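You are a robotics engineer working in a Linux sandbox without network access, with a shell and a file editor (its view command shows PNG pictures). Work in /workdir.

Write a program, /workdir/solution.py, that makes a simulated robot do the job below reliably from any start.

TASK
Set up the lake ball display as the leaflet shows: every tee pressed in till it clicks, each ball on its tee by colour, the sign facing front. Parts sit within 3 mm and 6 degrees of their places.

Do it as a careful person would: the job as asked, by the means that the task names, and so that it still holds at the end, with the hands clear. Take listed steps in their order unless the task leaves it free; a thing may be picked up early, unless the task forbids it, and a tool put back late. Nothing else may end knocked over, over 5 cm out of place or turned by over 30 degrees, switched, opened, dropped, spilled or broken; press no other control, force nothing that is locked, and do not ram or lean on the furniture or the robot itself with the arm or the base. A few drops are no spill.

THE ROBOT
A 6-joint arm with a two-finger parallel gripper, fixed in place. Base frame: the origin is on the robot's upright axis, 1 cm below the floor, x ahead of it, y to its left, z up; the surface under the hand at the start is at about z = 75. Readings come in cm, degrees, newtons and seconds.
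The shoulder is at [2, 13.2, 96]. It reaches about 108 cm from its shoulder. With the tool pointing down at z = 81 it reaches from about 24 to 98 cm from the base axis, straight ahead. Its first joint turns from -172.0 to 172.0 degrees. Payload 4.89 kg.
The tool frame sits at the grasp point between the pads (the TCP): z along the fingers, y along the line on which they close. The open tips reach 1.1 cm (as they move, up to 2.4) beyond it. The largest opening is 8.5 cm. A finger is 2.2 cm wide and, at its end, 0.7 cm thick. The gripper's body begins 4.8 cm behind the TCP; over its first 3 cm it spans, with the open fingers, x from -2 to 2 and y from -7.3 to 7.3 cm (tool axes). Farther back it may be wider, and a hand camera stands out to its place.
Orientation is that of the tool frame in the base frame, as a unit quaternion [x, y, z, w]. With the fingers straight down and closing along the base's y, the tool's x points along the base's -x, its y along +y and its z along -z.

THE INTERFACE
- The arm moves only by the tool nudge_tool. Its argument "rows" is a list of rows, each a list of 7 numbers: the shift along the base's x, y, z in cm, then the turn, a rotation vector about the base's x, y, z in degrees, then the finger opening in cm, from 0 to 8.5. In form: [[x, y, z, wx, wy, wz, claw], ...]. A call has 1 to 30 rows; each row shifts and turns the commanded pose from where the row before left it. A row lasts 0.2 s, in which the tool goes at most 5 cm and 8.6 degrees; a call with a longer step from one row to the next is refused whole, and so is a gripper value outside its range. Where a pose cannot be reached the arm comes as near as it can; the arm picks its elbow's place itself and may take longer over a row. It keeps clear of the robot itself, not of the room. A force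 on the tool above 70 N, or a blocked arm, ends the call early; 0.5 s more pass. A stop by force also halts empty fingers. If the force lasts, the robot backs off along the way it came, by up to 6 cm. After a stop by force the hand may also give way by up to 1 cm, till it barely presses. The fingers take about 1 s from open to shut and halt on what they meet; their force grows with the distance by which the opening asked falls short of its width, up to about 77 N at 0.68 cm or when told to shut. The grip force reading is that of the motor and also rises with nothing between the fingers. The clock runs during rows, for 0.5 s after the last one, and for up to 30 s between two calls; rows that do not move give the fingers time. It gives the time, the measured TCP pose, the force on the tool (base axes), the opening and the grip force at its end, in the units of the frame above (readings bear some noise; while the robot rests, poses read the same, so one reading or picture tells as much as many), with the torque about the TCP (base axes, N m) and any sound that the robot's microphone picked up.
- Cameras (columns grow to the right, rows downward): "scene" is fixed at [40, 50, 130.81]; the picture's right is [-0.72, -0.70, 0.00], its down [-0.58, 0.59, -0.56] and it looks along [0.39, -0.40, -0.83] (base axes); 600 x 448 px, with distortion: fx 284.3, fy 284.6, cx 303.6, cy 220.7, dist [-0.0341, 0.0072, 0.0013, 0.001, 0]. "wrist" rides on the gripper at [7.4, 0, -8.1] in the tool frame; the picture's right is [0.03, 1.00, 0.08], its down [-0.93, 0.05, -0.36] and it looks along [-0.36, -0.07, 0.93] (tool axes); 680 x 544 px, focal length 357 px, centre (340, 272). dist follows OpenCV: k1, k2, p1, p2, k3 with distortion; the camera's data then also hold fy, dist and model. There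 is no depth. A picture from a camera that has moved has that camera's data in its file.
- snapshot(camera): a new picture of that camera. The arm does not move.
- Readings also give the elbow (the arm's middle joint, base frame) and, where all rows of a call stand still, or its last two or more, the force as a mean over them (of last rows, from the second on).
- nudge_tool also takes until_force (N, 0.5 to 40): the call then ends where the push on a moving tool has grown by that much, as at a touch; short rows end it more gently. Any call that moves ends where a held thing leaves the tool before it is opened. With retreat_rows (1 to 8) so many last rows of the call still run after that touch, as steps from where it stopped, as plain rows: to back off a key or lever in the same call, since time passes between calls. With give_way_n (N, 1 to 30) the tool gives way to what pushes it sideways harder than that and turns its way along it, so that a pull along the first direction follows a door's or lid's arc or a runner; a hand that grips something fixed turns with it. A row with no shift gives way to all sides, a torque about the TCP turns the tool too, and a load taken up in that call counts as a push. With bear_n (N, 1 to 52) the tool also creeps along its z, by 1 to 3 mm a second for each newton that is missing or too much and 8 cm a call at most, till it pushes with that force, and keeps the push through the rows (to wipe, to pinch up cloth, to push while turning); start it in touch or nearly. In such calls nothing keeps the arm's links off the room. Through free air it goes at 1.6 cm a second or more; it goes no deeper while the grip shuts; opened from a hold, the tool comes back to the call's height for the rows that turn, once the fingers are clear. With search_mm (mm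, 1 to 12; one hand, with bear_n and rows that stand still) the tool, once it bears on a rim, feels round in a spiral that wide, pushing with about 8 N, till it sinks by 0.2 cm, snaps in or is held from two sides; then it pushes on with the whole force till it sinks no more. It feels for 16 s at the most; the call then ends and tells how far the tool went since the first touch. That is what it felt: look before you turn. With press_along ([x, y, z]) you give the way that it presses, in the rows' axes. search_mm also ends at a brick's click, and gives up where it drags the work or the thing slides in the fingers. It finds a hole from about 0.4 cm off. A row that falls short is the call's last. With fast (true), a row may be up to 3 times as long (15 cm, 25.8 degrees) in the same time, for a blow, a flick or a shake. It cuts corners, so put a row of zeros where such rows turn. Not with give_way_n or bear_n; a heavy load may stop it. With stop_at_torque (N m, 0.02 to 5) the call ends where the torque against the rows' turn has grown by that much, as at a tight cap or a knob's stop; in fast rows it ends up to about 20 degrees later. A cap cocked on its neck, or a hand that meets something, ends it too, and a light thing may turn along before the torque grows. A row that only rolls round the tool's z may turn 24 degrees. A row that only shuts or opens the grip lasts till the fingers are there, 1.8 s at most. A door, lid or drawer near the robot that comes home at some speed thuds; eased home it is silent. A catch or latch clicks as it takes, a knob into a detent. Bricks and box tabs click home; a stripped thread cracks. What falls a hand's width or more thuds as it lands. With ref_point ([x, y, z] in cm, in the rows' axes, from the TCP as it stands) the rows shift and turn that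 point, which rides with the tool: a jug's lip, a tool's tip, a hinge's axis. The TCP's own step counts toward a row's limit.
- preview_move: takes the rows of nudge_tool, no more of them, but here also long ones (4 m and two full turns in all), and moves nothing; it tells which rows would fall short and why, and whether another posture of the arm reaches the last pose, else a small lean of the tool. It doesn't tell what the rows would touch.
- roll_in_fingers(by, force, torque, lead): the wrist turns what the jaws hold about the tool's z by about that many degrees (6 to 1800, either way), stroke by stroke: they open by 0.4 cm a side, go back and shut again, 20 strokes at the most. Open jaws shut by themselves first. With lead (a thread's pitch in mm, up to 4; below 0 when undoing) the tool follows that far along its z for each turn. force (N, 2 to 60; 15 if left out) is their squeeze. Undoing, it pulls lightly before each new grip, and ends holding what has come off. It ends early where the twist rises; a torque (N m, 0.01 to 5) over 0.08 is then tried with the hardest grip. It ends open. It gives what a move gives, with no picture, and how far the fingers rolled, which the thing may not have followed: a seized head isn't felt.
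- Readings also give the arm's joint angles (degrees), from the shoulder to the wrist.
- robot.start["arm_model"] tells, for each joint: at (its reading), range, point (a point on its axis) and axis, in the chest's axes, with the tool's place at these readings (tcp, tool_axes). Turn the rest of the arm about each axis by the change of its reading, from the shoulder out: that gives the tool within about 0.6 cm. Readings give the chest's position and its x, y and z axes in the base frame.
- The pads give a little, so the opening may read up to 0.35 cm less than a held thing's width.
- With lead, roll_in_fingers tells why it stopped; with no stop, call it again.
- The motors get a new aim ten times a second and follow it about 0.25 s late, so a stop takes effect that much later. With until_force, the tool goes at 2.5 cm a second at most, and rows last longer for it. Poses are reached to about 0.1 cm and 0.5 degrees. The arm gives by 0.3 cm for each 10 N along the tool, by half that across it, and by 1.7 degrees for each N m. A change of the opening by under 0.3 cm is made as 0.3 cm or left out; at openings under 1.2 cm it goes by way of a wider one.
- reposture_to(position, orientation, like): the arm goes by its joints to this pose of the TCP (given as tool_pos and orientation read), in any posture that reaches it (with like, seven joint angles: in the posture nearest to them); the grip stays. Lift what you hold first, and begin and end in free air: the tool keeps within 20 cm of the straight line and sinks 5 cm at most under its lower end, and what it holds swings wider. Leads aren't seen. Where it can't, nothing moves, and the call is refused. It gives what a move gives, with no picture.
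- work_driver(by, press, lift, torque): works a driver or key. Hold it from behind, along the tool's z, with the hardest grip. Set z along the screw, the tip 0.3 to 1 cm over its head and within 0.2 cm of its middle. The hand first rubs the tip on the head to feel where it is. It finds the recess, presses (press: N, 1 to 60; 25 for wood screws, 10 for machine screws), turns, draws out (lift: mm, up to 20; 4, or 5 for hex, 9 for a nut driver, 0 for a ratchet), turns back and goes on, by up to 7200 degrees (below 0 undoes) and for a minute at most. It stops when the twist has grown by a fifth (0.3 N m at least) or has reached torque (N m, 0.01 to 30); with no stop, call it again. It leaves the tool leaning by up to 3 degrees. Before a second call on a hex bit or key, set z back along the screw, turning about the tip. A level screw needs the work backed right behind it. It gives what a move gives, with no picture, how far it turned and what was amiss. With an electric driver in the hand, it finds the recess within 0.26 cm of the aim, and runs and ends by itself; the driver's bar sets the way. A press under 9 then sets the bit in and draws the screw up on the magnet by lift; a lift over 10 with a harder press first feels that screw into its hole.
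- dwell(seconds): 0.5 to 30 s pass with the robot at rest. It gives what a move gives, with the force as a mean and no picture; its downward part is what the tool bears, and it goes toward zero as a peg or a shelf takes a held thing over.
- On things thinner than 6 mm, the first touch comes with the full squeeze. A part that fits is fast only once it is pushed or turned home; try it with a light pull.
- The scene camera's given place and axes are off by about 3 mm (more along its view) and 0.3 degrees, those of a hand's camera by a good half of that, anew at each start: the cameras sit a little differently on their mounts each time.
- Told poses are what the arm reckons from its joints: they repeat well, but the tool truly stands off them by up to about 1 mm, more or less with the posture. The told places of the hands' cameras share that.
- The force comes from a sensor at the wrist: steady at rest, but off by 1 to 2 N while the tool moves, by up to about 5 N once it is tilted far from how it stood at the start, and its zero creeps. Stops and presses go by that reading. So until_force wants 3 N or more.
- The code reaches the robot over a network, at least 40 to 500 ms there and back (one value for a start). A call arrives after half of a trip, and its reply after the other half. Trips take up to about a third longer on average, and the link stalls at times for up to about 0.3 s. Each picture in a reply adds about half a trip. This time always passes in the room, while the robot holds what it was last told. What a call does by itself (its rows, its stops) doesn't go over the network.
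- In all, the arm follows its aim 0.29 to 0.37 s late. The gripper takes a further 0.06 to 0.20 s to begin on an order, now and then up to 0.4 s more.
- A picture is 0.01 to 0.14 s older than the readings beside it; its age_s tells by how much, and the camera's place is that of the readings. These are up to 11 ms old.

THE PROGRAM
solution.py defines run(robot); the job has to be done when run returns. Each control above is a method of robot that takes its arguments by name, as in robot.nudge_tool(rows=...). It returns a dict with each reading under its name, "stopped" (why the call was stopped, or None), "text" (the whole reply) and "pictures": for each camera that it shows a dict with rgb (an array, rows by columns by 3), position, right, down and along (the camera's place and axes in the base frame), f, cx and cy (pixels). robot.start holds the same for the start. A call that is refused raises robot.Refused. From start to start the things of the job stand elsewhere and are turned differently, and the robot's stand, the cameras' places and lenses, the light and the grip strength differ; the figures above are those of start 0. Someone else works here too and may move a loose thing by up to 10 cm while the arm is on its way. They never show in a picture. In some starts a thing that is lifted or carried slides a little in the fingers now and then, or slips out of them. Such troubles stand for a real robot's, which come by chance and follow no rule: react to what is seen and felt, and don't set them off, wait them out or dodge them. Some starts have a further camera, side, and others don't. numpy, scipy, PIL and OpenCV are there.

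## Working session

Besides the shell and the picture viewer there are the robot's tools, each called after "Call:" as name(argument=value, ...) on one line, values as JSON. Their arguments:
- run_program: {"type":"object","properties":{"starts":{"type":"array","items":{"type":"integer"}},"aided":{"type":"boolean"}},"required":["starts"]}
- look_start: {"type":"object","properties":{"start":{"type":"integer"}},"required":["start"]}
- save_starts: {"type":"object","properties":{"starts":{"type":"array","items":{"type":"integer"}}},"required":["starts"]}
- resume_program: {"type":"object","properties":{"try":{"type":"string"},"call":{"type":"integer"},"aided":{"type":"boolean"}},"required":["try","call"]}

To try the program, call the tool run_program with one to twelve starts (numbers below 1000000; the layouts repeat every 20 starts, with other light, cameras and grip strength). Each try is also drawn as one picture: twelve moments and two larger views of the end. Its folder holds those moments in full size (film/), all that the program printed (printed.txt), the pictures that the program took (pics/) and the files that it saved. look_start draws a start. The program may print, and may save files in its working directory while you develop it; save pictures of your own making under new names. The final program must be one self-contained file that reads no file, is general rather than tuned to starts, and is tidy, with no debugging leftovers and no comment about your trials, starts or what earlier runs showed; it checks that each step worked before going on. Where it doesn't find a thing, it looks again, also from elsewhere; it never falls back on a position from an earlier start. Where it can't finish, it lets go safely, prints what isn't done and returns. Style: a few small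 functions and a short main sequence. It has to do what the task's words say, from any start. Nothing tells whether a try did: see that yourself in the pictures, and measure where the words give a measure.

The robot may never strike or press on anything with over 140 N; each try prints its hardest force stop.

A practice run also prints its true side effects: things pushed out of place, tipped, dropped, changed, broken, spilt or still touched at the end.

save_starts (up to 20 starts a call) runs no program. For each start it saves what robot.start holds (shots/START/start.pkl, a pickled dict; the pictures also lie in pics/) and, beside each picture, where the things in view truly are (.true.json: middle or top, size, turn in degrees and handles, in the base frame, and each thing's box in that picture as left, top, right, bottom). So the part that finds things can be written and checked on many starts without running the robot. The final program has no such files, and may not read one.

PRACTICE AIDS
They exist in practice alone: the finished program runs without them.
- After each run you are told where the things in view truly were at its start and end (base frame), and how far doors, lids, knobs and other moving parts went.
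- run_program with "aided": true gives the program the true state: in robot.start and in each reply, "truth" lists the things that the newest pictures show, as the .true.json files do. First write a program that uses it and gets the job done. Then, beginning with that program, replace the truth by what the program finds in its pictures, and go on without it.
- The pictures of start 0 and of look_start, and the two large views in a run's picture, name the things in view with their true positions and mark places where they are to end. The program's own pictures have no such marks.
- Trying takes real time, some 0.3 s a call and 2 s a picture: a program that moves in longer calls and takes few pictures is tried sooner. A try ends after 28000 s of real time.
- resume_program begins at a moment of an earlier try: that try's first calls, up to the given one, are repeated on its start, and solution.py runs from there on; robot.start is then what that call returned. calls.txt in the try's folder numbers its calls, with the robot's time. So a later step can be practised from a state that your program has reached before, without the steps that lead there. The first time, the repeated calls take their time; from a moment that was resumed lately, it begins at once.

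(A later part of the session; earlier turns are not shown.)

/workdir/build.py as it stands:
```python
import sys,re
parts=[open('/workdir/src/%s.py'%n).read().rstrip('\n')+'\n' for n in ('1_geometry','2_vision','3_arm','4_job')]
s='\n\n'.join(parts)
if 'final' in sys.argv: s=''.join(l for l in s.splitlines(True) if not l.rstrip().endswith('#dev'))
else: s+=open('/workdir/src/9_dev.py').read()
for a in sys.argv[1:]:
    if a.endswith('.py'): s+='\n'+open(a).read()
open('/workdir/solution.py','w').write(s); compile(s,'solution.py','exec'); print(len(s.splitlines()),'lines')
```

```bash
cd /workdir && python rep.py 035 | grep -v "in hand.*ba$"
```

```text
035_start800 grip 34 lo1 ta1 te1/35 te1/34 te1/36 te1/35 te1/36 te1/38 po1 po0 po1 si1c ba1 ba1 ba1 ba1 ba1 ba1 [380] cpu 56.55
     [208] examined post 0  []
     [208] SETBACK fit ('post', 1) it is not to be seen
     [232] SETBACK fit ('post', 1) it is no longer where it was
     [281] in hand 0.85 [-0.    0.01  0.26] [-0.02 -0.28  0.11] 0.31 si
035_start801 grip 19 lo1 ta1 te1 te1/12 te1 te1/11 te1/12 te1/11 po1 po1 si1c ba1 ba1 ba1 ba1 ba1 ba1 [312] cpu 39.17
035_start805 grip 92 lo1 ta1 te1 te1/29 te1 te1/29 te1/11 te1/11 po1 po1 si1c ba1 ba1 ba1 ba1 ba1 ba1 [321] cpu 35.69
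035_start806 grip 42 lo1 ta1 te1/37 te1/38 te1/39 te1/25 te1/26 te1/37 po1 po1 si1c ba1 ba1 ba1 ba1 ba1 ba1 [325] cpu 35.67
035_start810 grip 44 lo0 lo1 ta1 te1/27 te1/28 te1/29 te1/27 te1/28 te1/12 po2 po1 si1c ba1 ba1 ba1 ba1 ba1 ba1 [349] cpu 43.98
     [23] SETBACK fit ('long step', 0) it is no longer where it was
035_start811 grip 47 lo1 ta1 te1/43 te1/46 te1/46 te1/47 te1/46 te1/49 po1 po3 si1c ba1 ba1 ba1 ba1 ba1 ba1 [339] cpu 35.31
     [28] in hand 0.83 [-0.04  0.    0.74] [ 0.13 -0.1  -0.06] 0.76 lo
035_start812 grip 63 lo1 ta1 te1/38 te1/27 te1/26 te1/29 te1/28 te1/27 po1 po1 si1c ba1 ba1 ba1 ba1 ba1 ba1 [323] cpu 36.18
035_start813 grip 32 lo1 ta1 te1/9 te1/24 te1/23 te1/24 te1/25 te1/24 po3 po1 si1c ba1 ba1 ba1 ba1 ba1 ba1 [332] cpu 61.72
035_start814 grip 29 lo1 ta1 te1/34 te1/26 te1/37 te1/47 te1/37 te1/38 po1 po2 si1c ba1 ba1 ba1 ba1 ba1 ba1 [332] cpu 38.7
035_start815 grip 34 lo1 ta4 te1/36 te4/37 te1/39 te1/36 te1/39 te1/38 po1 po1 si1c ba1 ba1 ba1 ba1 ba1 ba1 [353] cpu 39.5
     [163] relook 0.63 [-0.08  0.09  0.  ] 0.0 te
     [254] in hand 0.89 [-0.24  0.06  0.49] [-0.38  2.56  0.14] 0.7 si
035_start816 grip 62 lo1 ta1 te1/37 te1/47 te1/38 te1/47 te1/49 te1/49 po1 po0 po1 si1c ba1 ba1 ba1 ba1 ba1 ba1 [381] cpu 57.52
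     [190] examined post 0  []
     [209] SETBACK fit ('post', 1) it is not to be seen
     [233] SETBACK fit ('post', 1) it is no longer where it was
035_start817 grip 30 lo1 ta1 te1/37 te1/39 te1/26 te1/39 te1/39 te1/37 po1 po9 si1c ba1 ba1 ba1 ba1 ba1 ba1 [350] cpu 35.7
```

```bash
cd /workdir; python build.py final && cp solution.py final_036.py && grep -n "note(\|keep_bench\|keep_view\|keep_route\|#dev\|truth\|open(\|pickle\|print(" solution.py; awk 'length>120' solution.py; grep -n "#" solution.py | grep -v "# ------" | cut -c1-150
```

```text
1563 lines
1563:    print("Not done: " + "; ".join(undone) if undone else "The display is set up.")
19:# The kit at full size; its true scale is measured on the base. A part's frame lies in the
20:# middle of its box, and the display's front is at -y.
39:# How far each part slides into or onto what holds it.
41:# Height and radius along a tee, from its point to the rim of its cup.
45:# The leaflet's card, and on it the middle and size of the plan "from above".
365:# The mixes of red, green and blue that fall off at a thing's edge; for the others any change counts.
424:    spread = np.append(spread, 1.0 if held else 0.3)  # the last unknown is how far blur moves every edge
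732:# A posture is the TCP's x, y and z, the pitch of the wrist and the angles of the last two joints.
754:    fold[np.minimum(ahead, wrist[:, 0]) < 18] = 0  # too near the turret counts as out of range
887:        self.held = None  # its pose is in the tool frame
888:        self.rest = None  # a posture in which it can be set down
976:# A place is a kind of part and the number of its seat. These are in the leaflet's order.
980:# Reach, bearing and tilt of the tool for the pictures that cover the work area.
991:        self.fitted = {}  # for each filled place, the grip with which its part was put in
1074:    bench.loose.sort(key=lambda part: bench.base.distance(part.middle) > 1)  # what lies on the base goes first
1186:# For each kind, the least turn about its upright that leaves it as it was.
1195:    # A hold is the place (x, z) of the middle of the pads' ends, the tool's tilt and a cost.
1296:    arm.held.middle[1] = 0  # the jaws have centred it
```

Call:
run_program(starts=[902,903,904,907,908,909,910,911,912,913,918,919])

```text
start 902: the program ran to its end; ended at 676 s after 325 calls; force stops 0; side effects: none; picture: runs/036_start902/film.png
truly, at the start (base frame, cm): display base middle [51.9, 20.5, 76.9], turned -89.0 degrees; long step middle [32.3, 13.7, 76.1], turned -84.0 degrees; tall step middle [52.9, 0.3, 77.2], turned 177.0 degrees; sample ball middle [43.6, 56.3, 77.9], turned -80.0 degrees; sample ball middle [51.3, 51.0, 77.9], turned -55.0 degrees; sample ball middle [46.0, 43.3, 77.9], turned -30.0 degrees; sample ball middle [44.8, 49.8, 77.9], turned -5.0 degrees; sample ball middle [52.5, 44.5, 77.9], turned 20.0 degrees; sample ball middle [50.1, 57.5, 77.9], turned 45.0 degrees; sign post middle [62.7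, -12.0, 75.8], turned -72.0 degrees; sign post middle [56.7, -6.8, 75.8], turned -63.0 degrees; price sign middle [39.8, -9.7, 76.5], turned 66.0 degrees; castle tee middle [31.3, 51.7, 77.4], turned -121.0 degrees; castle tee middle [31.2, 47.5, 77.4], turned -86.0 degrees; castle tee middle [31.2, 43.3, 77.4], turned -62.0 degrees; castle tee middle [35.7, 51.6, 77.4], turned -54.0 degrees
truly, at the end (base frame, cm): display base middle [51.9, 20.5, 76.9], turned -89.0 degrees; long step middle [50.1, 20.4, 78.5], turned -89.0 degrees; tall step middle [55.9, 20.5, 79.6], turned -89.0 degrees; sample ball middle [44.6, 12.3, 82.0], turned -94.0 degrees; sample ball middle [44.4, 20.3, 82.0], turned -69.0 degrees; sample ball middle [44.3, 28.3, 82.0], turned -103.0 degrees; sample ball middle [50.0, 24.4, 84.2], turned -62.0 degrees; sample ball middle [50.2, 16.4, 84.2], turned -9.0 degrees; sample ball middle [55.9, 20.5, 86.4], turned -89.0 degrees; sign post middle [60.3, 29.1, 83.4], turned 91.0 degrees; sign post middle [60.7, 12.2, 83.4], turned 91.0 degrees; price sign middle [60.5, 20.7, 91.5], turned -89.0 degrees; castle tee middle [50.0, 24.4, 80.0], turned -163.0 degrees; castle tee middle [50.2, 16.4, 80.0], turned -130.0 degrees; castle tee middle [44.4, 20.3, 77.8], turned -90.0 degrees; castle tee middle [44.3, 28.3, 77.8], turned 8.0 degrees
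The display is set up.

start 903: the program ran to its end; ended at 664 s after 330 calls; force stops 0; side effects: none; picture: runs/036_start903/film.png
truly, at the start (base frame, cm): display base middle [64.5, 18.9, 76.7], turned -11.0 degrees; long step middle [82.7, -0.5, 75.9], turned 55.0 degrees; tall step middle [68.7, -5.9, 76.9], turned -65.0 degrees; sample ball middle [58.3, 52.1, 77.6], turned -50.0 degrees; sample ball middle [67.0, 50.4, 77.6], turned -30.0 degrees; sample ball middle [65.6, 41.6, 77.6], turned -11.0 degrees; sample ball middle [62.0, 46.9, 77.6], turned 20.0 degrees; sample ball middle [70.7, 45.1, 77.6], turned 46.0 degrees; sample ball middle [63.4, 55.6, 77.6], turned 69.0 degrees; sign post middle [78.7, -16.3, 75.6], turned -70.0 degrees; sign post middle [81.9, -24.6, 75.6], turned -84.0 degrees; price sign middle [54.8, -10.2, 76.2], turned 49.0 degrees; castle tee middle [40.9, 44.9, 77.2], turned 116.0 degrees; castle tee middle [43.1, 41.5, 77.2], turned -39.0 degrees; castle tee middle [45.3, 38.1, 77.2], turned 32.0 degrees; castle tee middle [44.4, 47.2, 77.2], turned 110.0 degrees
truly, at the end (base frame, cm): display base middle [64.5, 18.9, 76.7], turned -11.0 degrees; long step middle [64.2, 17.2, 78.2], turned 169.0 degrees; tall step middle [65.3, 22.7, 79.2], turned -11.0 degrees; sample ball middle [70.7, 10.3, 81.6], turned -76.0 degrees; sample ball middle [63.1, 11.8, 81.6], turned -55.0 degrees; sample ball middle [55.5, 13.3, 81.6], turned -69.0 degrees; sample ball middle [60.4, 18.0, 83.7], turned -7.0 degrees; sample ball middle [68.0, 16.5, 83.7], turned 66.0 degrees; sample ball middle [65.3, 22.7, 85.8], turned -8.0 degrees; sign post middle [74.2, 25.5, 83.0], turned 169.0 degrees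; sign post middle [58.1, 28.6, 83.0], turned -10.0 degrees; price sign middle [66.1, 27.1, 90.8], turned -11.0 degrees; castle tee middle [65.3, 22.7, 81.8], turned 89.0 degrees; castle tee middle [63.1, 11.8, 77.6], turned -80.0 degrees; castle tee middle [68.0, 16.5, 79.7], turned 5.0 degrees; castle tee middle [55.5, 13.3, 77.6], turned 122.0 degrees
The display is set up.

start 904: the program ran to its end; ended at 682 s after 329 calls; force stops 0; side effects: none; picture: runs/036_start904/film.png
truly, at the start (base frame, cm): display base middle [54.6, 24.7, 76.1], turned 21.0 degrees; long step middle [83.8, -1.2, 75.3], turned -178.0 degrees; tall step middle [75.5, 20.1, 76.4], turned 96.0 degrees; sample ball middle [64.5, 60.2, 76.9], turned -73.0 degrees; sample ball middle [72.4, 55.5, 76.9], turned -50.0 degrees; sample ball middle [67.9, 47.5, 76.9], turned -26.0 degrees; sample ball middle [66.2, 53.8, 76.9], turned 0.0 degrees; sample ball middle [74.1, 49.2, 76.9], turned 23.0 degrees; sample ball middle [70.8, 61.8, 76.9], turned 52.0 degrees; sign post middle [71.3, -13.5, 75.1], turned -80.0 degrees; sign post middle [75.3, -19.4, 75.1], turned -89.0 degrees; price sign middle [49.8, -10.5, 75.7], turned 76.0 degrees; castle tee middle [40.1, 50.9, 76.6], turned 48.0 degrees; castle tee middle [38.6, 45.8, 76.6], turned 44.0 degrees; castle tee middle [41.2, 43.2, 76.6], turned -82.0 degrees; castle tee middle [44.1, 51.5, 76.6], turned -44.0 degrees
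truly, at the end (base frame, cm): display base middle [54.6, 24.7, 76.1], turned 21.0 degrees; long step middle [55.2, 23.2, 77.6], turned -159.0 degrees; tall step middle [53.2, 28.2, 78.6], turned 21.0 degrees; sample ball middle [50.2, 15.6, 80.8], turned -141.0 degrees; sample ball middle [64.0, 21.0, 80.8], turned -60.0 degrees; sample ball middle [57.1, 18.3, 80.8], turned -34.0 degrees; sample ball middle [51.7, 21.8, 82.8], turned -54.0 degrees; sample ball middle [58.6, 24.5, 82.8], turned 14.0 degrees; sample ball middle [53.2, 28.2, 84.8], turned 74.0 degrees; sign post middle [59.0, 35.0, 82.1], turned -159.0 degrees; sign post middle [44.4, 29.3, 82.1], turned 21.0 degrees; price sign middle [51.6, 32.1, 89.6], turned 21.0 degrees; castle tee middle [51.7, 21.8, 79.0], turned 8.0 degrees; castle tee middle [57.1, 18.3, 77.0], turned 21.0 degrees; castle tee middle [64.0, 21.0, 77.0], turned -104.0 degrees; castle tee middle [58.6, 24.5, 79.0], turned -53.0 degrees
The display is set up.

start 907: the program ran to its end; ended at 840 s after 352 calls; force stops 0; side effects: none; picture: runs/036_start907/film.png
truly, at the start (base frame, cm): display base middle [52.1, 19.0, 76.6], turned 99.0 degrees; long step middle [57.2, -6.1, 75.8], turned -13.0 degrees; tall step middle [31.3, 15.3, 76.9], turned 131.0 degrees; sample ball middle [42.8, 50.0, 77.5], turned -50.0 degrees; sample ball middle [51.8, 49.0, 77.5], turned -25.0 degrees; sample ball middle [51.2, 39.9, 77.5], turned 0.0 degrees; sample ball middle [47.0, 45.0, 77.5], turned 25.0 degrees; sample ball middle [56.0, 43.9, 77.5], turned 50.0 degrees; sample ball middle [47.5, 54.0, 77.5], turned 75.0 degrees; sign post middle [63.9, -16.1, 75.6], turned -53.0 degrees; sign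 post middle [48.3, -21.6, 75.6], turned -38.0 degrees; price sign middle [35.4, -3.8, 76.4], turned 99.0 degrees; castle tee middle [24.1, 49.5, 77.1], turned -54.0 degrees; castle tee middle [26.5, 46.4, 77.1], turned -53.0 degrees; castle tee middle [28.8, 43.3, 77.1], turned -112.0 degrees; castle tee middle [27.4, 51.9, 77.1], turned -53.0 degrees
truly, at the end (base frame, cm): display base middle [52.2, 19.0, 76.6], turned 99.0 degrees; long step middle [53.8, 19.2, 78.1], turned 99.0 degrees; tall step middle [48.6, 18.3, 79.1], turned 99.0 degrees; sample ball middle [59.0, 20.1, 81.3], turned -41.0 degrees; sample ball middle [57.8, 27.4, 81.3], turned -47.0 degrees; sample ball middle [60.2, 12.8, 81.3], turned 54.0 degrees; sample ball middle [54.4, 15.6, 83.3], turned 62.0 degrees; sample ball middle [53.2, 22.9, 83.3], turned -75.0 degrees; sample ball middle [48.6, 18.3, 85.4], turned 101.0 degrees; sign post middle [43.0, 25.4, 82.6], turned 99.0 degrees; sign post middle [45.6, 9.9, 82.6], turned -81.0 degrees; price sign middle [44.3, 17.6, 90.1], turned 99.0 degrees; castle tee middle [59.0, 20.1, 77.5], turned -150.0 degrees; castle tee middle [57.8, 27.4, 77.5], turned -89.0 degrees; castle tee middle [54.4, 15.6, 79.5], turned -88.0 degrees; castle tee middle [48.6, 18.3, 81.5], turned -95.0 degrees
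The display is set up.

start 908: the program ran to its end; ended at 751 s after 339 calls; force stops 0; side effects: none; picture: runs/036_start908/film.png
truly, at the start (base frame, cm): display base middle [45.3, 12.3, 76.2], turned -170.0 degrees; long step middle [69.3, -14.2, 75.4], turned -170.0 degrees; tall step middle [53.3, -7.7, 76.4], turned 29.0 degrees; sample ball middle [55.0, 52.5, 77.1], turned -101.0 degrees; sample ball middle [60.2, 44.8, 77.1], turned -76.0 degrees; sample ball middle [52.4, 39.6, 77.1], turned -52.0 degrees; sample ball middle [53.7, 46.1, 77.1], turned -26.0 degrees; sample ball middle [58.9, 38.3, 77.1], turned -1.0 degrees; sample ball middle [61.5, 51.2, 77.1], turned 24.0 degrees; sign post middle [51.1, -14.8, 75.1], turned -71.0 degrees; sign post middle [53.1, -24.6, 75.1], turned -106.0 degrees; price sign middle [36.1, -14.8, 75.8], turned 98.0 degrees; leaflet middle [79.2, 17.9, 87.7], turned -84.0 degrees; tee block middle [37.7, 34.8, 75.3], turned -84.0 degrees; ball board middle [57.0, 45.4, 75.0], turned -101.0 degrees
truly, at the end (base frame, cm): display base middle [45.4, 12.2, 76.2], turned -170.0 degrees; long step middle [45.1, 13.9, 77.7], turned -170.0 degrees; tall step middle [46.1, 8.5, 78.7], turned 10.0 degrees; sample ball middle [44.2, 19.1, 80.9], turned -120.0 degrees; sample ball middle [36.8, 17.8, 80.9], turned -78.0 degrees; sample ball middle [51.6, 20.4, 80.9], turned -118.0 degrees; sample ball middle [41.4, 13.2, 83.0], turned -32.0 degrees; sample ball middle [48.8, 14.5, 83.0], turned -36.0 degrees; sample ball middle [46.1, 8.5, 85.1], turned 5.0 degrees; sign post middle [39.0, 2.9, 82.3], turned 10.0 degrees; sign post middle [54.7, 5.6, 82.3], turned -170.0 degrees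; price sign middle [46.9, 4.2, 89.8], turned -170.0 degrees; castle tee middle [36.8, 17.8, 77.1], turned -121.0 degrees; castle tee middle [44.2, 19.1, 77.1], turned 53.0 degrees; castle tee middle [48.8, 14.5, 79.1], turned 46.0 degrees; castle tee middle [41.4, 13.2, 79.1], turned 134.0 degrees
truly, parts that move: cash box lid turns from 0 (shut) to 105 (open) degrees: -0 at the start, -0 to -0 on the way, -0 at the end
The display is set up.

start 909: the program ran to its end; ended at 657 s after 330 calls; force stops 0; side effects: none; picture: runs/036_start909/film.png
truly, at the start (base frame, cm): display base middle [72.6, 19.1, 75.7], turned -17.0 degrees; long step middle [69.1, -9.3, 74.9], turned -102.0 degrees; tall step middle [82.1, -13.0, 76.0], turned 24.0 degrees; sample ball middle [77.7, 50.6, 76.7], turned -98.0 degrees; sample ball middle [82.9, 43.2, 76.7], turned -73.0 degrees; sample ball middle [75.8, 37.7, 76.7], turned -50.0 degrees; sample ball middle [76.8, 44.1, 76.7], turned -23.0 degrees; sample ball middle [82.0, 36.7, 76.7], turned 2.0 degrees; sample ball middle [83.9, 49.7, 76.7], turned 26.0 degrees; sign post middle [57.5, -18.0, 74.6], turned -112.0 degrees; sign post middle [58.2, -25.9, 74.6], turned -104.0 degrees; price sign middle [51.3, 0.1, 75.3], turned 66.0 degrees; castle tee middle [64.1, 51.1, 76.2], turned 124.0 degrees; castle tee middle [62.6, 44.7, 76.2], turned -72.0 degrees; castle tee middle [60.6, 41.1, 76.2], turned -167.0 degrees; castle tee middle [68.3, 46.3, 76.2], turned -118.0 degrees
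truly, at the end (base frame, cm): display base middle [72.6, 19.1, 75.7], turned -17.0 degrees; long step middle [72.0, 17.5, 77.2], turned -17.0 degrees; tall step middle [73.7, 22.8, 78.3], turned -17.0 degrees; sample ball middle [77.8, 9.8, 80.6], turned -115.0 degrees; sample ball middle [70.4, 12.1, 80.6], turned -91.0 degrees; sample ball middle [62.9, 14.4, 80.6], turned -127.0 degrees; sample ball middle [68.3, 18.6, 82.8], turned -83.0 degrees; sample ball middle [75.7, 16.3, 82.8], turned -14.0 degrees; sample ball middle [73.7, 22.8, 84.9], turned 69.0 degrees; sign post middle [82.9, 24.7, 82.1], turned 163.0 degrees; sign post middle [67.1, 29.6, 82.1], turned 163.0 degrees; price sign middle [75.0, 27.1, 89.9], turned -17.0 degrees; castle tee middle [73.7, 22.8, 80.9], turned 106.0 degrees; castle tee middle [75.7, 16.3, 78.7], turned -89.0 degrees; castle tee middle [70.4, 12.1, 76.6], turned 147.0 degrees; castle tee middle [68.3, 18.6, 78.7], turned -134.0 degrees
The display is set up.

start 910: the program ran to its end; ended at 826 s after 396 calls; force stops 0; side effects: none; picture: runs/036_start910/film.png
truly, at the start (base frame, cm): display base middle [52.6, 14.9, 76.9], turned -109.0 degrees; long step middle [53.7, -11.3, 76.0], turned -84.0 degrees; tall step middle [28.7, 13.0, 77.1], turned 106.0 degrees; sample ball middle [45.5, 49.7, 77.7], turned -90.0 degrees; sample ball middle [52.1, 43.3, 77.7], turned -65.0 degrees; sample ball middle [45.6, 36.8, 77.7], turned -39.0 degrees; sample ball middle [45.6, 43.3, 77.7], turned -15.0 degrees; sample ball middle [52.1, 36.9, 77.7], turned 11.0 degrees; sample ball middle [52.0, 49.8, 77.7], turned 35.0 degrees; sign post middle [62.0, -22.6, 75.8], turned -87.0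 degrees; sign post middle [62.5, -28.1, 75.8], turned -84.0 degrees; price sign middle [35.7, -13.2, 76.4], turned -82.0 degrees; castle tee middle [28.0, 45.5, 77.3], turned 18.0 degrees; castle tee middle [26.5, 41.8, 77.3], turned -165.0 degrees; castle tee middle [25.1, 38.0, 77.3], turned 148.0 degrees; castle tee middle [34.1, 40.0, 75.6], turned 126.0 degrees
truly, at the end (base frame, cm): display base middle [52.6, 14.9, 76.9], turned -109.0 degrees; long step middle [51.0, 15.5, 78.3], turned -109.0 degrees; tall step middle [56.2, 13.7, 79.4], turned 71.0 degrees; sample ball middle [43.4, 10.0, 81.6], turned -109.0 degrees; sample ball middle [45.8, 17.2, 81.6], turned -68.0 degrees; sample ball middle [48.3, 24.5, 81.6], turned -116.0 degrees; sample ball middle [49.7, 11.9, 83.7], turned -44.0 degrees; sample ball middle [52.2, 19.1, 83.7], turned -68.0 degrees; sample ball middle [56.2, 13.7, 85.8], turned -15.0 degrees; sign post middle [62.9, 20.0, 83.0], turned 71.0 degrees; sign post middle [57.7, 4.7, 83.0], turned 71.0 degrees; price sign middle [60.3, 12.4, 90.7], turned -109.0 degrees; leaflet middle [78.9, 13.0, 88.3], turned -90.0 degrees; sign rest middle [36.1, -13.1, 75.6], turned -62.0 degrees; ball board middle [48.8, 43.3, 75.6], turned -89.0 degrees
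The display is set up.

start 911: the program ran to its end; ended at 662 s after 332 calls; force stops 0; side effects: none; picture: runs/036_start911/film.png
truly, at the start (base frame, cm): display base middle [63.6, 8.7, 76.3], turned -144.0 degrees; long step middle [72.9, -18.9, 75.5], turned -88.0 degrees; tall step middle [62.9, -22.7, 76.6], turned 101.0 degrees; sample ball middle [68.0, 42.5, 77.3], turned -75.0 degrees; sample ball middle [76.1, 37.9, 77.3], turned -50.0 degrees; sample ball middle [71.4, 29.8, 77.3], turned -25.0 degrees; sample ball middle [69.7, 36.1, 77.3], turned 0.0 degrees; sample ball middle [77.8, 31.5, 77.3], turned 25.0 degrees; sample ball middle [74.3, 44.2, 77.3], turned 50.0 degrees; sign post middle [73.3, -35.8, 75.2], turned -110.0 degrees; sign post middle [67.1, -42.2, 75.2], turned -116.0 degrees; price sign middle [52.2, -21.6, 75.9], turned -106.0 degrees; castle tee middle [54.4, 35.4, 76.8], turned 164.0 degrees; castle tee middle [48.6, 38.2, 75.0], turned 178.0 degrees; castle tee middle [54.4, 27.2, 76.8], turned -91.0 degrees; castle tee middle [58.7, 35.3, 76.8], turned -97.0 degrees
truly, at the end (base frame, cm): display base middle [63.6, 8.7, 76.3], turned -144.0 degrees; long step middle [62.5, 10.1, 77.9], turned -144.0 degrees; tall step middle [65.8, 5.5, 78.9], turned -144.0 degrees; sample ball middle [59.3, 14.7, 81.3], turned -85.0 degrees; sample ball middle [52.9, 10.1, 81.3], turned -63.0 degrees; sample ball middle [65.7, 19.2, 81.3], turned -80.0 degrees; sample ball middle [65.7, 12.4, 83.4], turned -40.0 degrees; sample ball middle [59.4, 7.8, 83.4], turned 16.0 degrees; sample ball middle [65.8, 5.5, 85.6], turned 29.0 degrees; sign post middle [61.7, -3.0, 82.7], turned -145.0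 degrees; sign post middle [75.2, 6.7, 82.7], turned 35.0 degrees; price sign middle [68.4, 1.8, 90.6], turned -145.0 degrees; castle tee middle [65.8, 5.5, 81.5], turned 114.0 degrees; castle tee middle [59.4, 7.8, 79.4], turned 123.0 degrees; castle tee middle [59.3, 14.7, 77.2], turned -116.0 degrees; castle tee middle [65.7, 12.4, 79.4], turned -107.0 degrees
The display is set up.

start 912: the program ran to its end; ended at 856 s after 364 calls; force stops 0; side effects: none; picture: runs/036_start912/film.png
truly, at the start (base frame, cm): display base middle [54.5, -2.2, 76.5], turned -74.0 degrees; long step middle [73.8, 6.2, 75.7], turned 99.0 degrees; tall step middle [36.8, -7.0, 76.7], turned 48.0 degrees; sample ball middle [60.0, 31.1, 77.3], turned -90.0 degrees; sample ball middle [65.8, 24.1, 77.3], turned -70.0 degrees; sample ball middle [58.8, 18.2, 77.3], turned -51.0 degrees; sample ball middle [59.4, 24.7, 77.3], turned -21.0 degrees; sample ball middle [65.2, 17.6, 77.3], turned 4.0 degrees; sample ball middle [66.4, 30.5, 77.3], turned 30.0 degrees; sign post middle [67.7, -28.3, 75.4], turned -129.0 degrees; sign post middle [39.8, -42.3, 75.4], turned -128.0 degrees; price sign middle [37.6, -25.1, 76.1], turned -15.0 degrees; castle tee middle [40.0, 32.8, 76.9], turned 20.0 degrees; castle tee middle [38.2, 29.4, 76.9], turned 26.0 degrees; castle tee middle [36.4, 25.9, 76.9], turned 53.0 degrees; castle tee middle [43.6, 31.0, 76.9], turned 175.0 degrees
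truly, at the end (base frame, cm): display base middle [54.5, -2.2, 76.5], turned -74.0 degrees; long step middle [52.9, -2.6, 77.9], turned 107.0 degrees; tall step middle [58.0, -1.1, 78.9], turned 106.0 degrees; sample ball middle [49.9, -11.2, 81.1], turned -118.0 degrees; sample ball middle [47.8, -4.2, 81.1], turned -84.0 degrees; sample ball middle [45.7, 2.9, 81.1], turned -96.0 degrees; sample ball middle [53.9, -6.2, 83.1], turned -20.0 degrees; sample ball middle [51.8, 0.9, 83.1], turned 35.0 degrees; sample ball middle [58.0, -1.1, 85.2], turned 1.0 degrees; sign post middle [59.9, 7.5, 82.5], turned -74.0 degrees; sign post middle [64.3, -7.5, 82.5], turned 106.0 degrees; price sign middle [62.1, 0.0, 89.9], turned -74.0 degrees; ball board middle [62.6, 24.4, 75.2], turned -95.0 degrees; sign rest middle [37.7, -25.5, 75.2], turned -44.0 degrees; leaflet middle [88.7, -2.6, 87.9], turned -94.0 degrees; tee block middle [40.0, 28.4, 75.6], turned -117.0 degrees
The display is set up.

start 913: the program ran to its end; ended at 800 s after 341 calls; force stops 0; side effects: none; picture: runs/036_start913/film.png
truly, at the start (base frame, cm): display base middle [61.3, 19.8, 75.1], turned 176.0 degrees; long step middle [76.3, -30.0, 74.2], turned 156.0 degrees; tall step middle [67.0, -4.0, 75.3], turned 109.0 degrees; sample ball middle [61.4, 56.2, 76.0], turned -94.0 degrees; sample ball middle [67.6, 49.5, 76.0], turned -68.0 degrees; sample ball middle [60.8, 43.3, 76.0], turned -42.0 degrees; sample ball middle [61.1, 49.8, 76.0], turned -18.0 degrees; sample ball middle [67.3, 43.0, 76.0], turned 8.0 degrees; sample ball middle [67.9, 55.9, 76.0], turned 32.0 degrees; sign post middle [66.8, -11.2, 74.0], turned -72.0 degrees; sign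 post middle [74.8, -16.6, 74.0], turned -97.0 degrees; price sign middle [53.6, -9.7, 74.6], turned -70.0 degrees; castle tee middle [44.7, 52.3, 73.8], turned -127.0 degrees; castle tee middle [40.7, 42.5, 75.5], turned -172.0 degrees; castle tee middle [41.0, 38.5, 75.5], turned 96.0 degrees; castle tee middle [44.5, 46.8, 75.5], turned 2.0 degrees
truly, at the end (base frame, cm): display base middle [61.4, 19.8, 75.1], turned 176.0 degrees; long step middle [61.4, 21.5, 76.5], turned 177.0 degrees; tall step middle [61.2, 16.0, 77.6], turned 176.0 degrees; sample ball middle [54.2, 27.4, 79.9], turned -94.0 degrees; sample ball middle [61.8, 26.9, 79.9], turned -68.0 degrees; sample ball middle [69.4, 26.5, 79.9], turned -91.0 degrees; sample ball middle [57.6, 21.8, 81.9], turned -36.0 degrees; sample ball middle [65.2, 21.3, 81.9], turned -54.0 degrees; sample ball middle [61.2, 16.0, 84.0], turned -90.0 degrees; sign post middle [68.9, 11.2, 81.2], turned -3.0 degrees; sign post middle [52.8, 12.1, 81.2], turned 176.0 degrees; price sign middle [60.9, 11.7, 88.9], turned 177.0 degrees; castle tee middle [54.2, 27.4, 75.9], turned 99.0 degrees; castle tee middle [61.2, 16.0, 80.1], turned 155.0 degrees; castle tee middle [61.8, 26.9, 75.9], turned 79.0 degrees; castle tee middle [65.2, 21.3, 78.0], turned -31.0 degrees
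The display is set up.

start 918: the program ran to its end; ended at 724 s after 338 calls; force stops 0; side effects: none; picture: runs/036_start918/film.png
truly, at the start (base frame, cm): display base middle [57.5, 16.2, 75.8], turned -11.0 degrees; long step middle [69.0, -19.1, 75.0], turned 103.0 degrees; tall step middle [37.5, -12.4, 76.1], turned -119.0 degrees; sample ball middle [76.8, 44.9, 76.7], turned -103.0 degrees; sample ball middle [81.8, 37.0, 76.7], turned -78.0 degrees; sample ball middle [73.8, 32.1, 76.7], turned -53.0 degrees; sample ball middle [75.3, 38.5, 76.7], turned -28.0 degrees; sample ball middle [80.3, 30.6, 76.7], turned -3.0 degrees; sample ball middle [83.3, 43.4, 76.7], turned 22.0 degrees; sign post middle [45.4, -27.1, 74.8], turned -99.0 degrees; sign post middle [59.8, -36.8, 74.8], turned -94.0 degrees; price sign middle [51.5, -13.6, 75.5], turned -110.0 degrees; castle tee middle [64.6, 44.4, 76.3], turned -141.0 degrees; castle tee middle [61.9, 41.4, 76.3], turned 12.0 degrees; castle tee middle [59.3, 38.5, 76.3], turned 33.0 degrees; castle tee middle [67.7, 41.6, 76.3], turned 157.0 degrees
truly, at the end (base frame, cm): display base middle [57.6, 16.2, 75.8], turned -11.0 degrees; long step middle [57.3, 14.6, 77.3], turned 169.0 degrees; tall step middle [58.4, 19.9, 78.3], turned -11.0 degrees; sample ball middle [56.2, 9.3, 80.6], turned -129.0 degrees; sample ball middle [63.6, 7.8, 80.6], turned -89.0 degrees; sample ball middle [48.8, 10.8, 80.6], turned -116.0 degrees; sample ball middle [53.6, 15.3, 82.7], turned -84.0 degrees; sample ball middle [61.0, 13.8, 82.7], turned -14.0 degrees; sample ball middle [58.4, 19.9, 84.7], turned 39.0 degrees; sign post middle [67.1, 22.6, 82.0], turned -12.0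 degrees; sign post middle [51.3, 25.8, 82.0], turned 169.0 degrees; price sign middle [59.2, 24.2, 89.6], turned -12.0 degrees; castle tee middle [56.2, 9.3, 76.7], turned -12.0 degrees; castle tee middle [58.4, 19.9, 80.8], turned 21.0 degrees; castle tee middle [53.6, 15.3, 78.8], turned 145.0 degrees; castle tee middle [61.0, 13.8, 78.8], turned 97.0 degrees
The display is set up.

start 919: the program ran to its end; ended at 645 s after 334 calls; force stops 0; side effects: none; picture: runs/036_start919/film.png
truly, at the start (base frame, cm): display base middle [60.7, 17.1, 74.9], turned -78.0 degrees; long step middle [67.1, -3.7, 74.1], turned 1.0 degrees; tall step middle [51.2, -33.8, 75.2], turned 105.0 degrees; sample ball middle [67.8, 57.6, 75.8], turned -84.0 degrees; sample ball middle [75.0, 51.8, 75.8], turned -59.0 degrees; sample ball middle [69.2, 44.5, 75.8], turned -34.0 degrees; sample ball middle [68.5, 51.1, 75.8], turned -9.0 degrees; sample ball middle [75.7, 45.2, 75.8], turned 16.0 degrees; sample ball middle [74.3, 58.3, 75.8], turned 41.0 degrees; sign post middle [60.7, -12.6, 73.9], turned -101.0 degrees; sign post middle [64.6, -24.9, 73.9], turned -80.0 degrees; price sign middle [46.3, -10.6, 74.6], turned 72.0 degrees; castle tee middle [54.1, 48.1, 75.4], turned -90.0 degrees; castle tee middle [54.1, 44.2, 75.4], turned -174.0 degrees; castle tee middle [54.1, 40.3, 75.4], turned 46.0 degrees; castle tee middle [58.2, 48.1, 75.4], turned -19.0 degrees
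truly, at the end (base frame, cm): display base middle [60.7, 17.2, 74.9], turned -78.0 degrees; long step middle [59.0, 16.9, 76.4], turned 102.0 degrees; tall step middle [64.3, 17.9, 77.4], turned 102.0 degrees; sample ball middle [55.4, 8.5, 79.6], turned -103.0 degrees; sample ball middle [53.9, 15.8, 79.6], turned -61.0 degrees; sample ball middle [52.4, 23.1, 79.6], turned -95.0 degrees; sample ball middle [58.3, 20.5, 81.6], turned -72.0 degrees; sample ball middle [59.8, 13.3, 81.6], turned 13.0 degrees; sample ball middle [64.3, 17.9, 83.7], turned 47.0 degrees; sign post middle [70.1, 11.1, 81.0], turned 102.0 degrees; sign post middle [66.9, 26.6, 81.0], turned 102.0 degrees; price sign middle [68.5, 18.8, 88.4], turned -78.0 degrees; castle tee middle [64.3, 17.9, 79.9], turned -124.0 degrees; castle tee middle [59.8, 13.3, 77.8], turned 169.0 degrees; castle tee middle [58.3, 20.5, 77.8], turned -2.0 degrees; castle tee middle [53.9, 15.8, 75.8], turned 26.0 degrees
The display is set up.
```

```bash
cd /workdir && cmp solution.py final_036.py && echo same; ls -d runs/036_* ; ls runs/036_start910; for d in runs/036_*; do echo $d $(wc -l < $d/calls.txt) $(cat $d/printed.txt | tail -2); done
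```

```text
same
runs/036_start902
runs/036_start903
runs/036_start904
runs/036_start907
runs/036_start908
runs/036_start909
runs/036_start910
runs/036_start911
runs/036_start912
runs/036_start913
runs/036_start918
runs/036_start919
calls.txt
film
film.png
pics
printed.txt
solution.py
runs/036_start902 325 The display is set up.
runs/036_start903 330 The display is set up.
runs/036_start904 329 The display is set up.
runs/036_start907 352 The display is set up.
runs/036_start908 339 The display is set up.
runs/036_start909 330 The display is set up.
runs/036_start910 396 The display is set up.
runs/036_start911 332 The display is set up.
runs/036_start912 364 The display is set up.
runs/036_start913 341 The display is set up.
runs/036_start918 338 The display is set up.
runs/036_start919 334 The display is set up.
```

```bash
cd /workdir && head -30 runs/036_start910/calls.txt; grep -il -E "thud|left the|slip|leaves" runs/036_*/calls.txt
```

```text
1 3.6 s nudge_tool
2 3.8 s snapshot
3 6.7 s nudge_tool
4 6.9 s snapshot
5 9.8 s nudge_tool
6 10.0 s snapshot
7 12.5 s nudge_tool
8 12.6 s snapshot
9 15.9 s nudge_tool
10 16.1 s snapshot
11 19.0 s nudge_tool
12 19.2 s snapshot
13 25.8 s nudge_tool
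14 26.0 s snapshot
15 29.9 s nudge_tool
16 30.1 s snapshot
17 37.1 s nudge_tool
18 37.2 s snapshot
19 40.0 s nudge_tool
20 40.1 s snapshot
21 52.9 s nudge_tool
22 54.4 s nudge_tool
23 54.6 s snapshot
24 58.4 s nudge_tool
25 60.7 s nudge_tool
26 62.6 s nudge_tool
27 66.2 s nudge_tool
28 66.3 s snapshot
29 69.2 s nudge_tool
30 70.1 s nudge_tool
```

View /workdir/runs/036_start910/film.png

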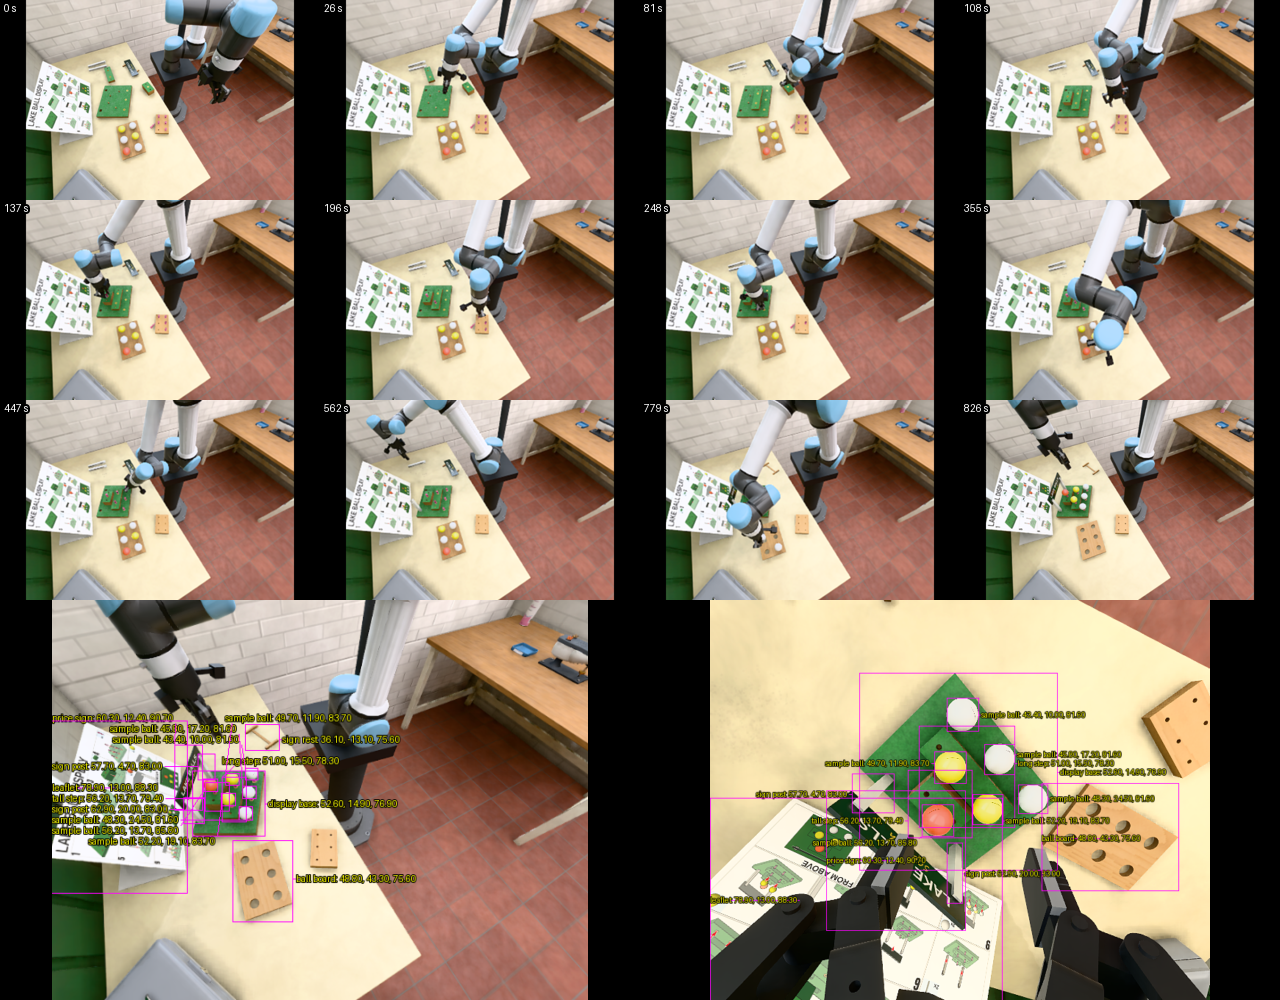

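```bash
cd /workdir && ls runs/036_start910/film; ls runs/036_start910/pics | wc -l; ls runs/036_start910/pics | head -20; ls runs/036_start902/pics | wc -l; ls runs/036_start912/pics | wc -l; ls runs/036_start907/pics | wc -l
```

```text
00_0s.png
01_26s.png
02_81s.png
03_108s.png
04_137s.png
05_196s.png
06_248s.png
07_355s.png
08_447s.png
09_562s.png
10_779s.png
11_826s.png
212
000_scene.json
000_scene.png
000_wrist.json
000_wrist.png
002_wrist.json
002_wrist.png
005_wrist.json
005_wrist.png
007_wrist.json
007_wrist.png
010_wrist.json
010_wrist.png
012_wrist.json
012_wrist.png
015_wrist.json
015_wrist.png
018_wrist.json
018_wrist.png
020_wrist.json
020_wrist.png
156
186
160
```

```bash
cd /workdir && cat > /tmp/sheet.py <<'E'
import sys,glob,os
from PIL import Image,ImageDraw
d=sys.argv[1]; a=int(sys.argv[2]); b=int(sys.argv[3]); out=sys.argv[4]
fs=sorted(glob.glob(d+'/pics/*.png'))[a:b]
W,H=255,204; n=7
im=Image.new('RGB',(W*n,H*((len(fs)+n-1)//n)))
for i,f in enumerate(fs):
    t=Image.open(f).convert('RGB').resize((W,H)); ImageDraw.Draw(t).text((3,3),os.path.basename(f),fill=(255,0,0))
    im.paste(t,((i%n)*W,(i//n)*H))
im.save(out)
E
python /tmp/sheet.py runs/036_start910 18 74 /tmp/s910.png; python /tmp/sheet.py runs/036_start912 18 74 /tmp/s912.png
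python - <<'E'
from PIL import Image, ImageDraw
import glob
ds=sorted(glob.glob('/workdir/runs/036_*'))
im=Image.new('RGB',(4*500,3*400))
for i,d in enumerate(ds):
    t=Image.open(d+'/film.png').convert('RGB').crop((710,600,1210,1000)); ImageDraw.Draw(t).text((3,3),d[-3:],fill=(255,0,0))
    im.paste(t,((i%4)*500,(i//4)*400))
im.save('/tmp/ends036.png')
E
```

```text
(no output)
```

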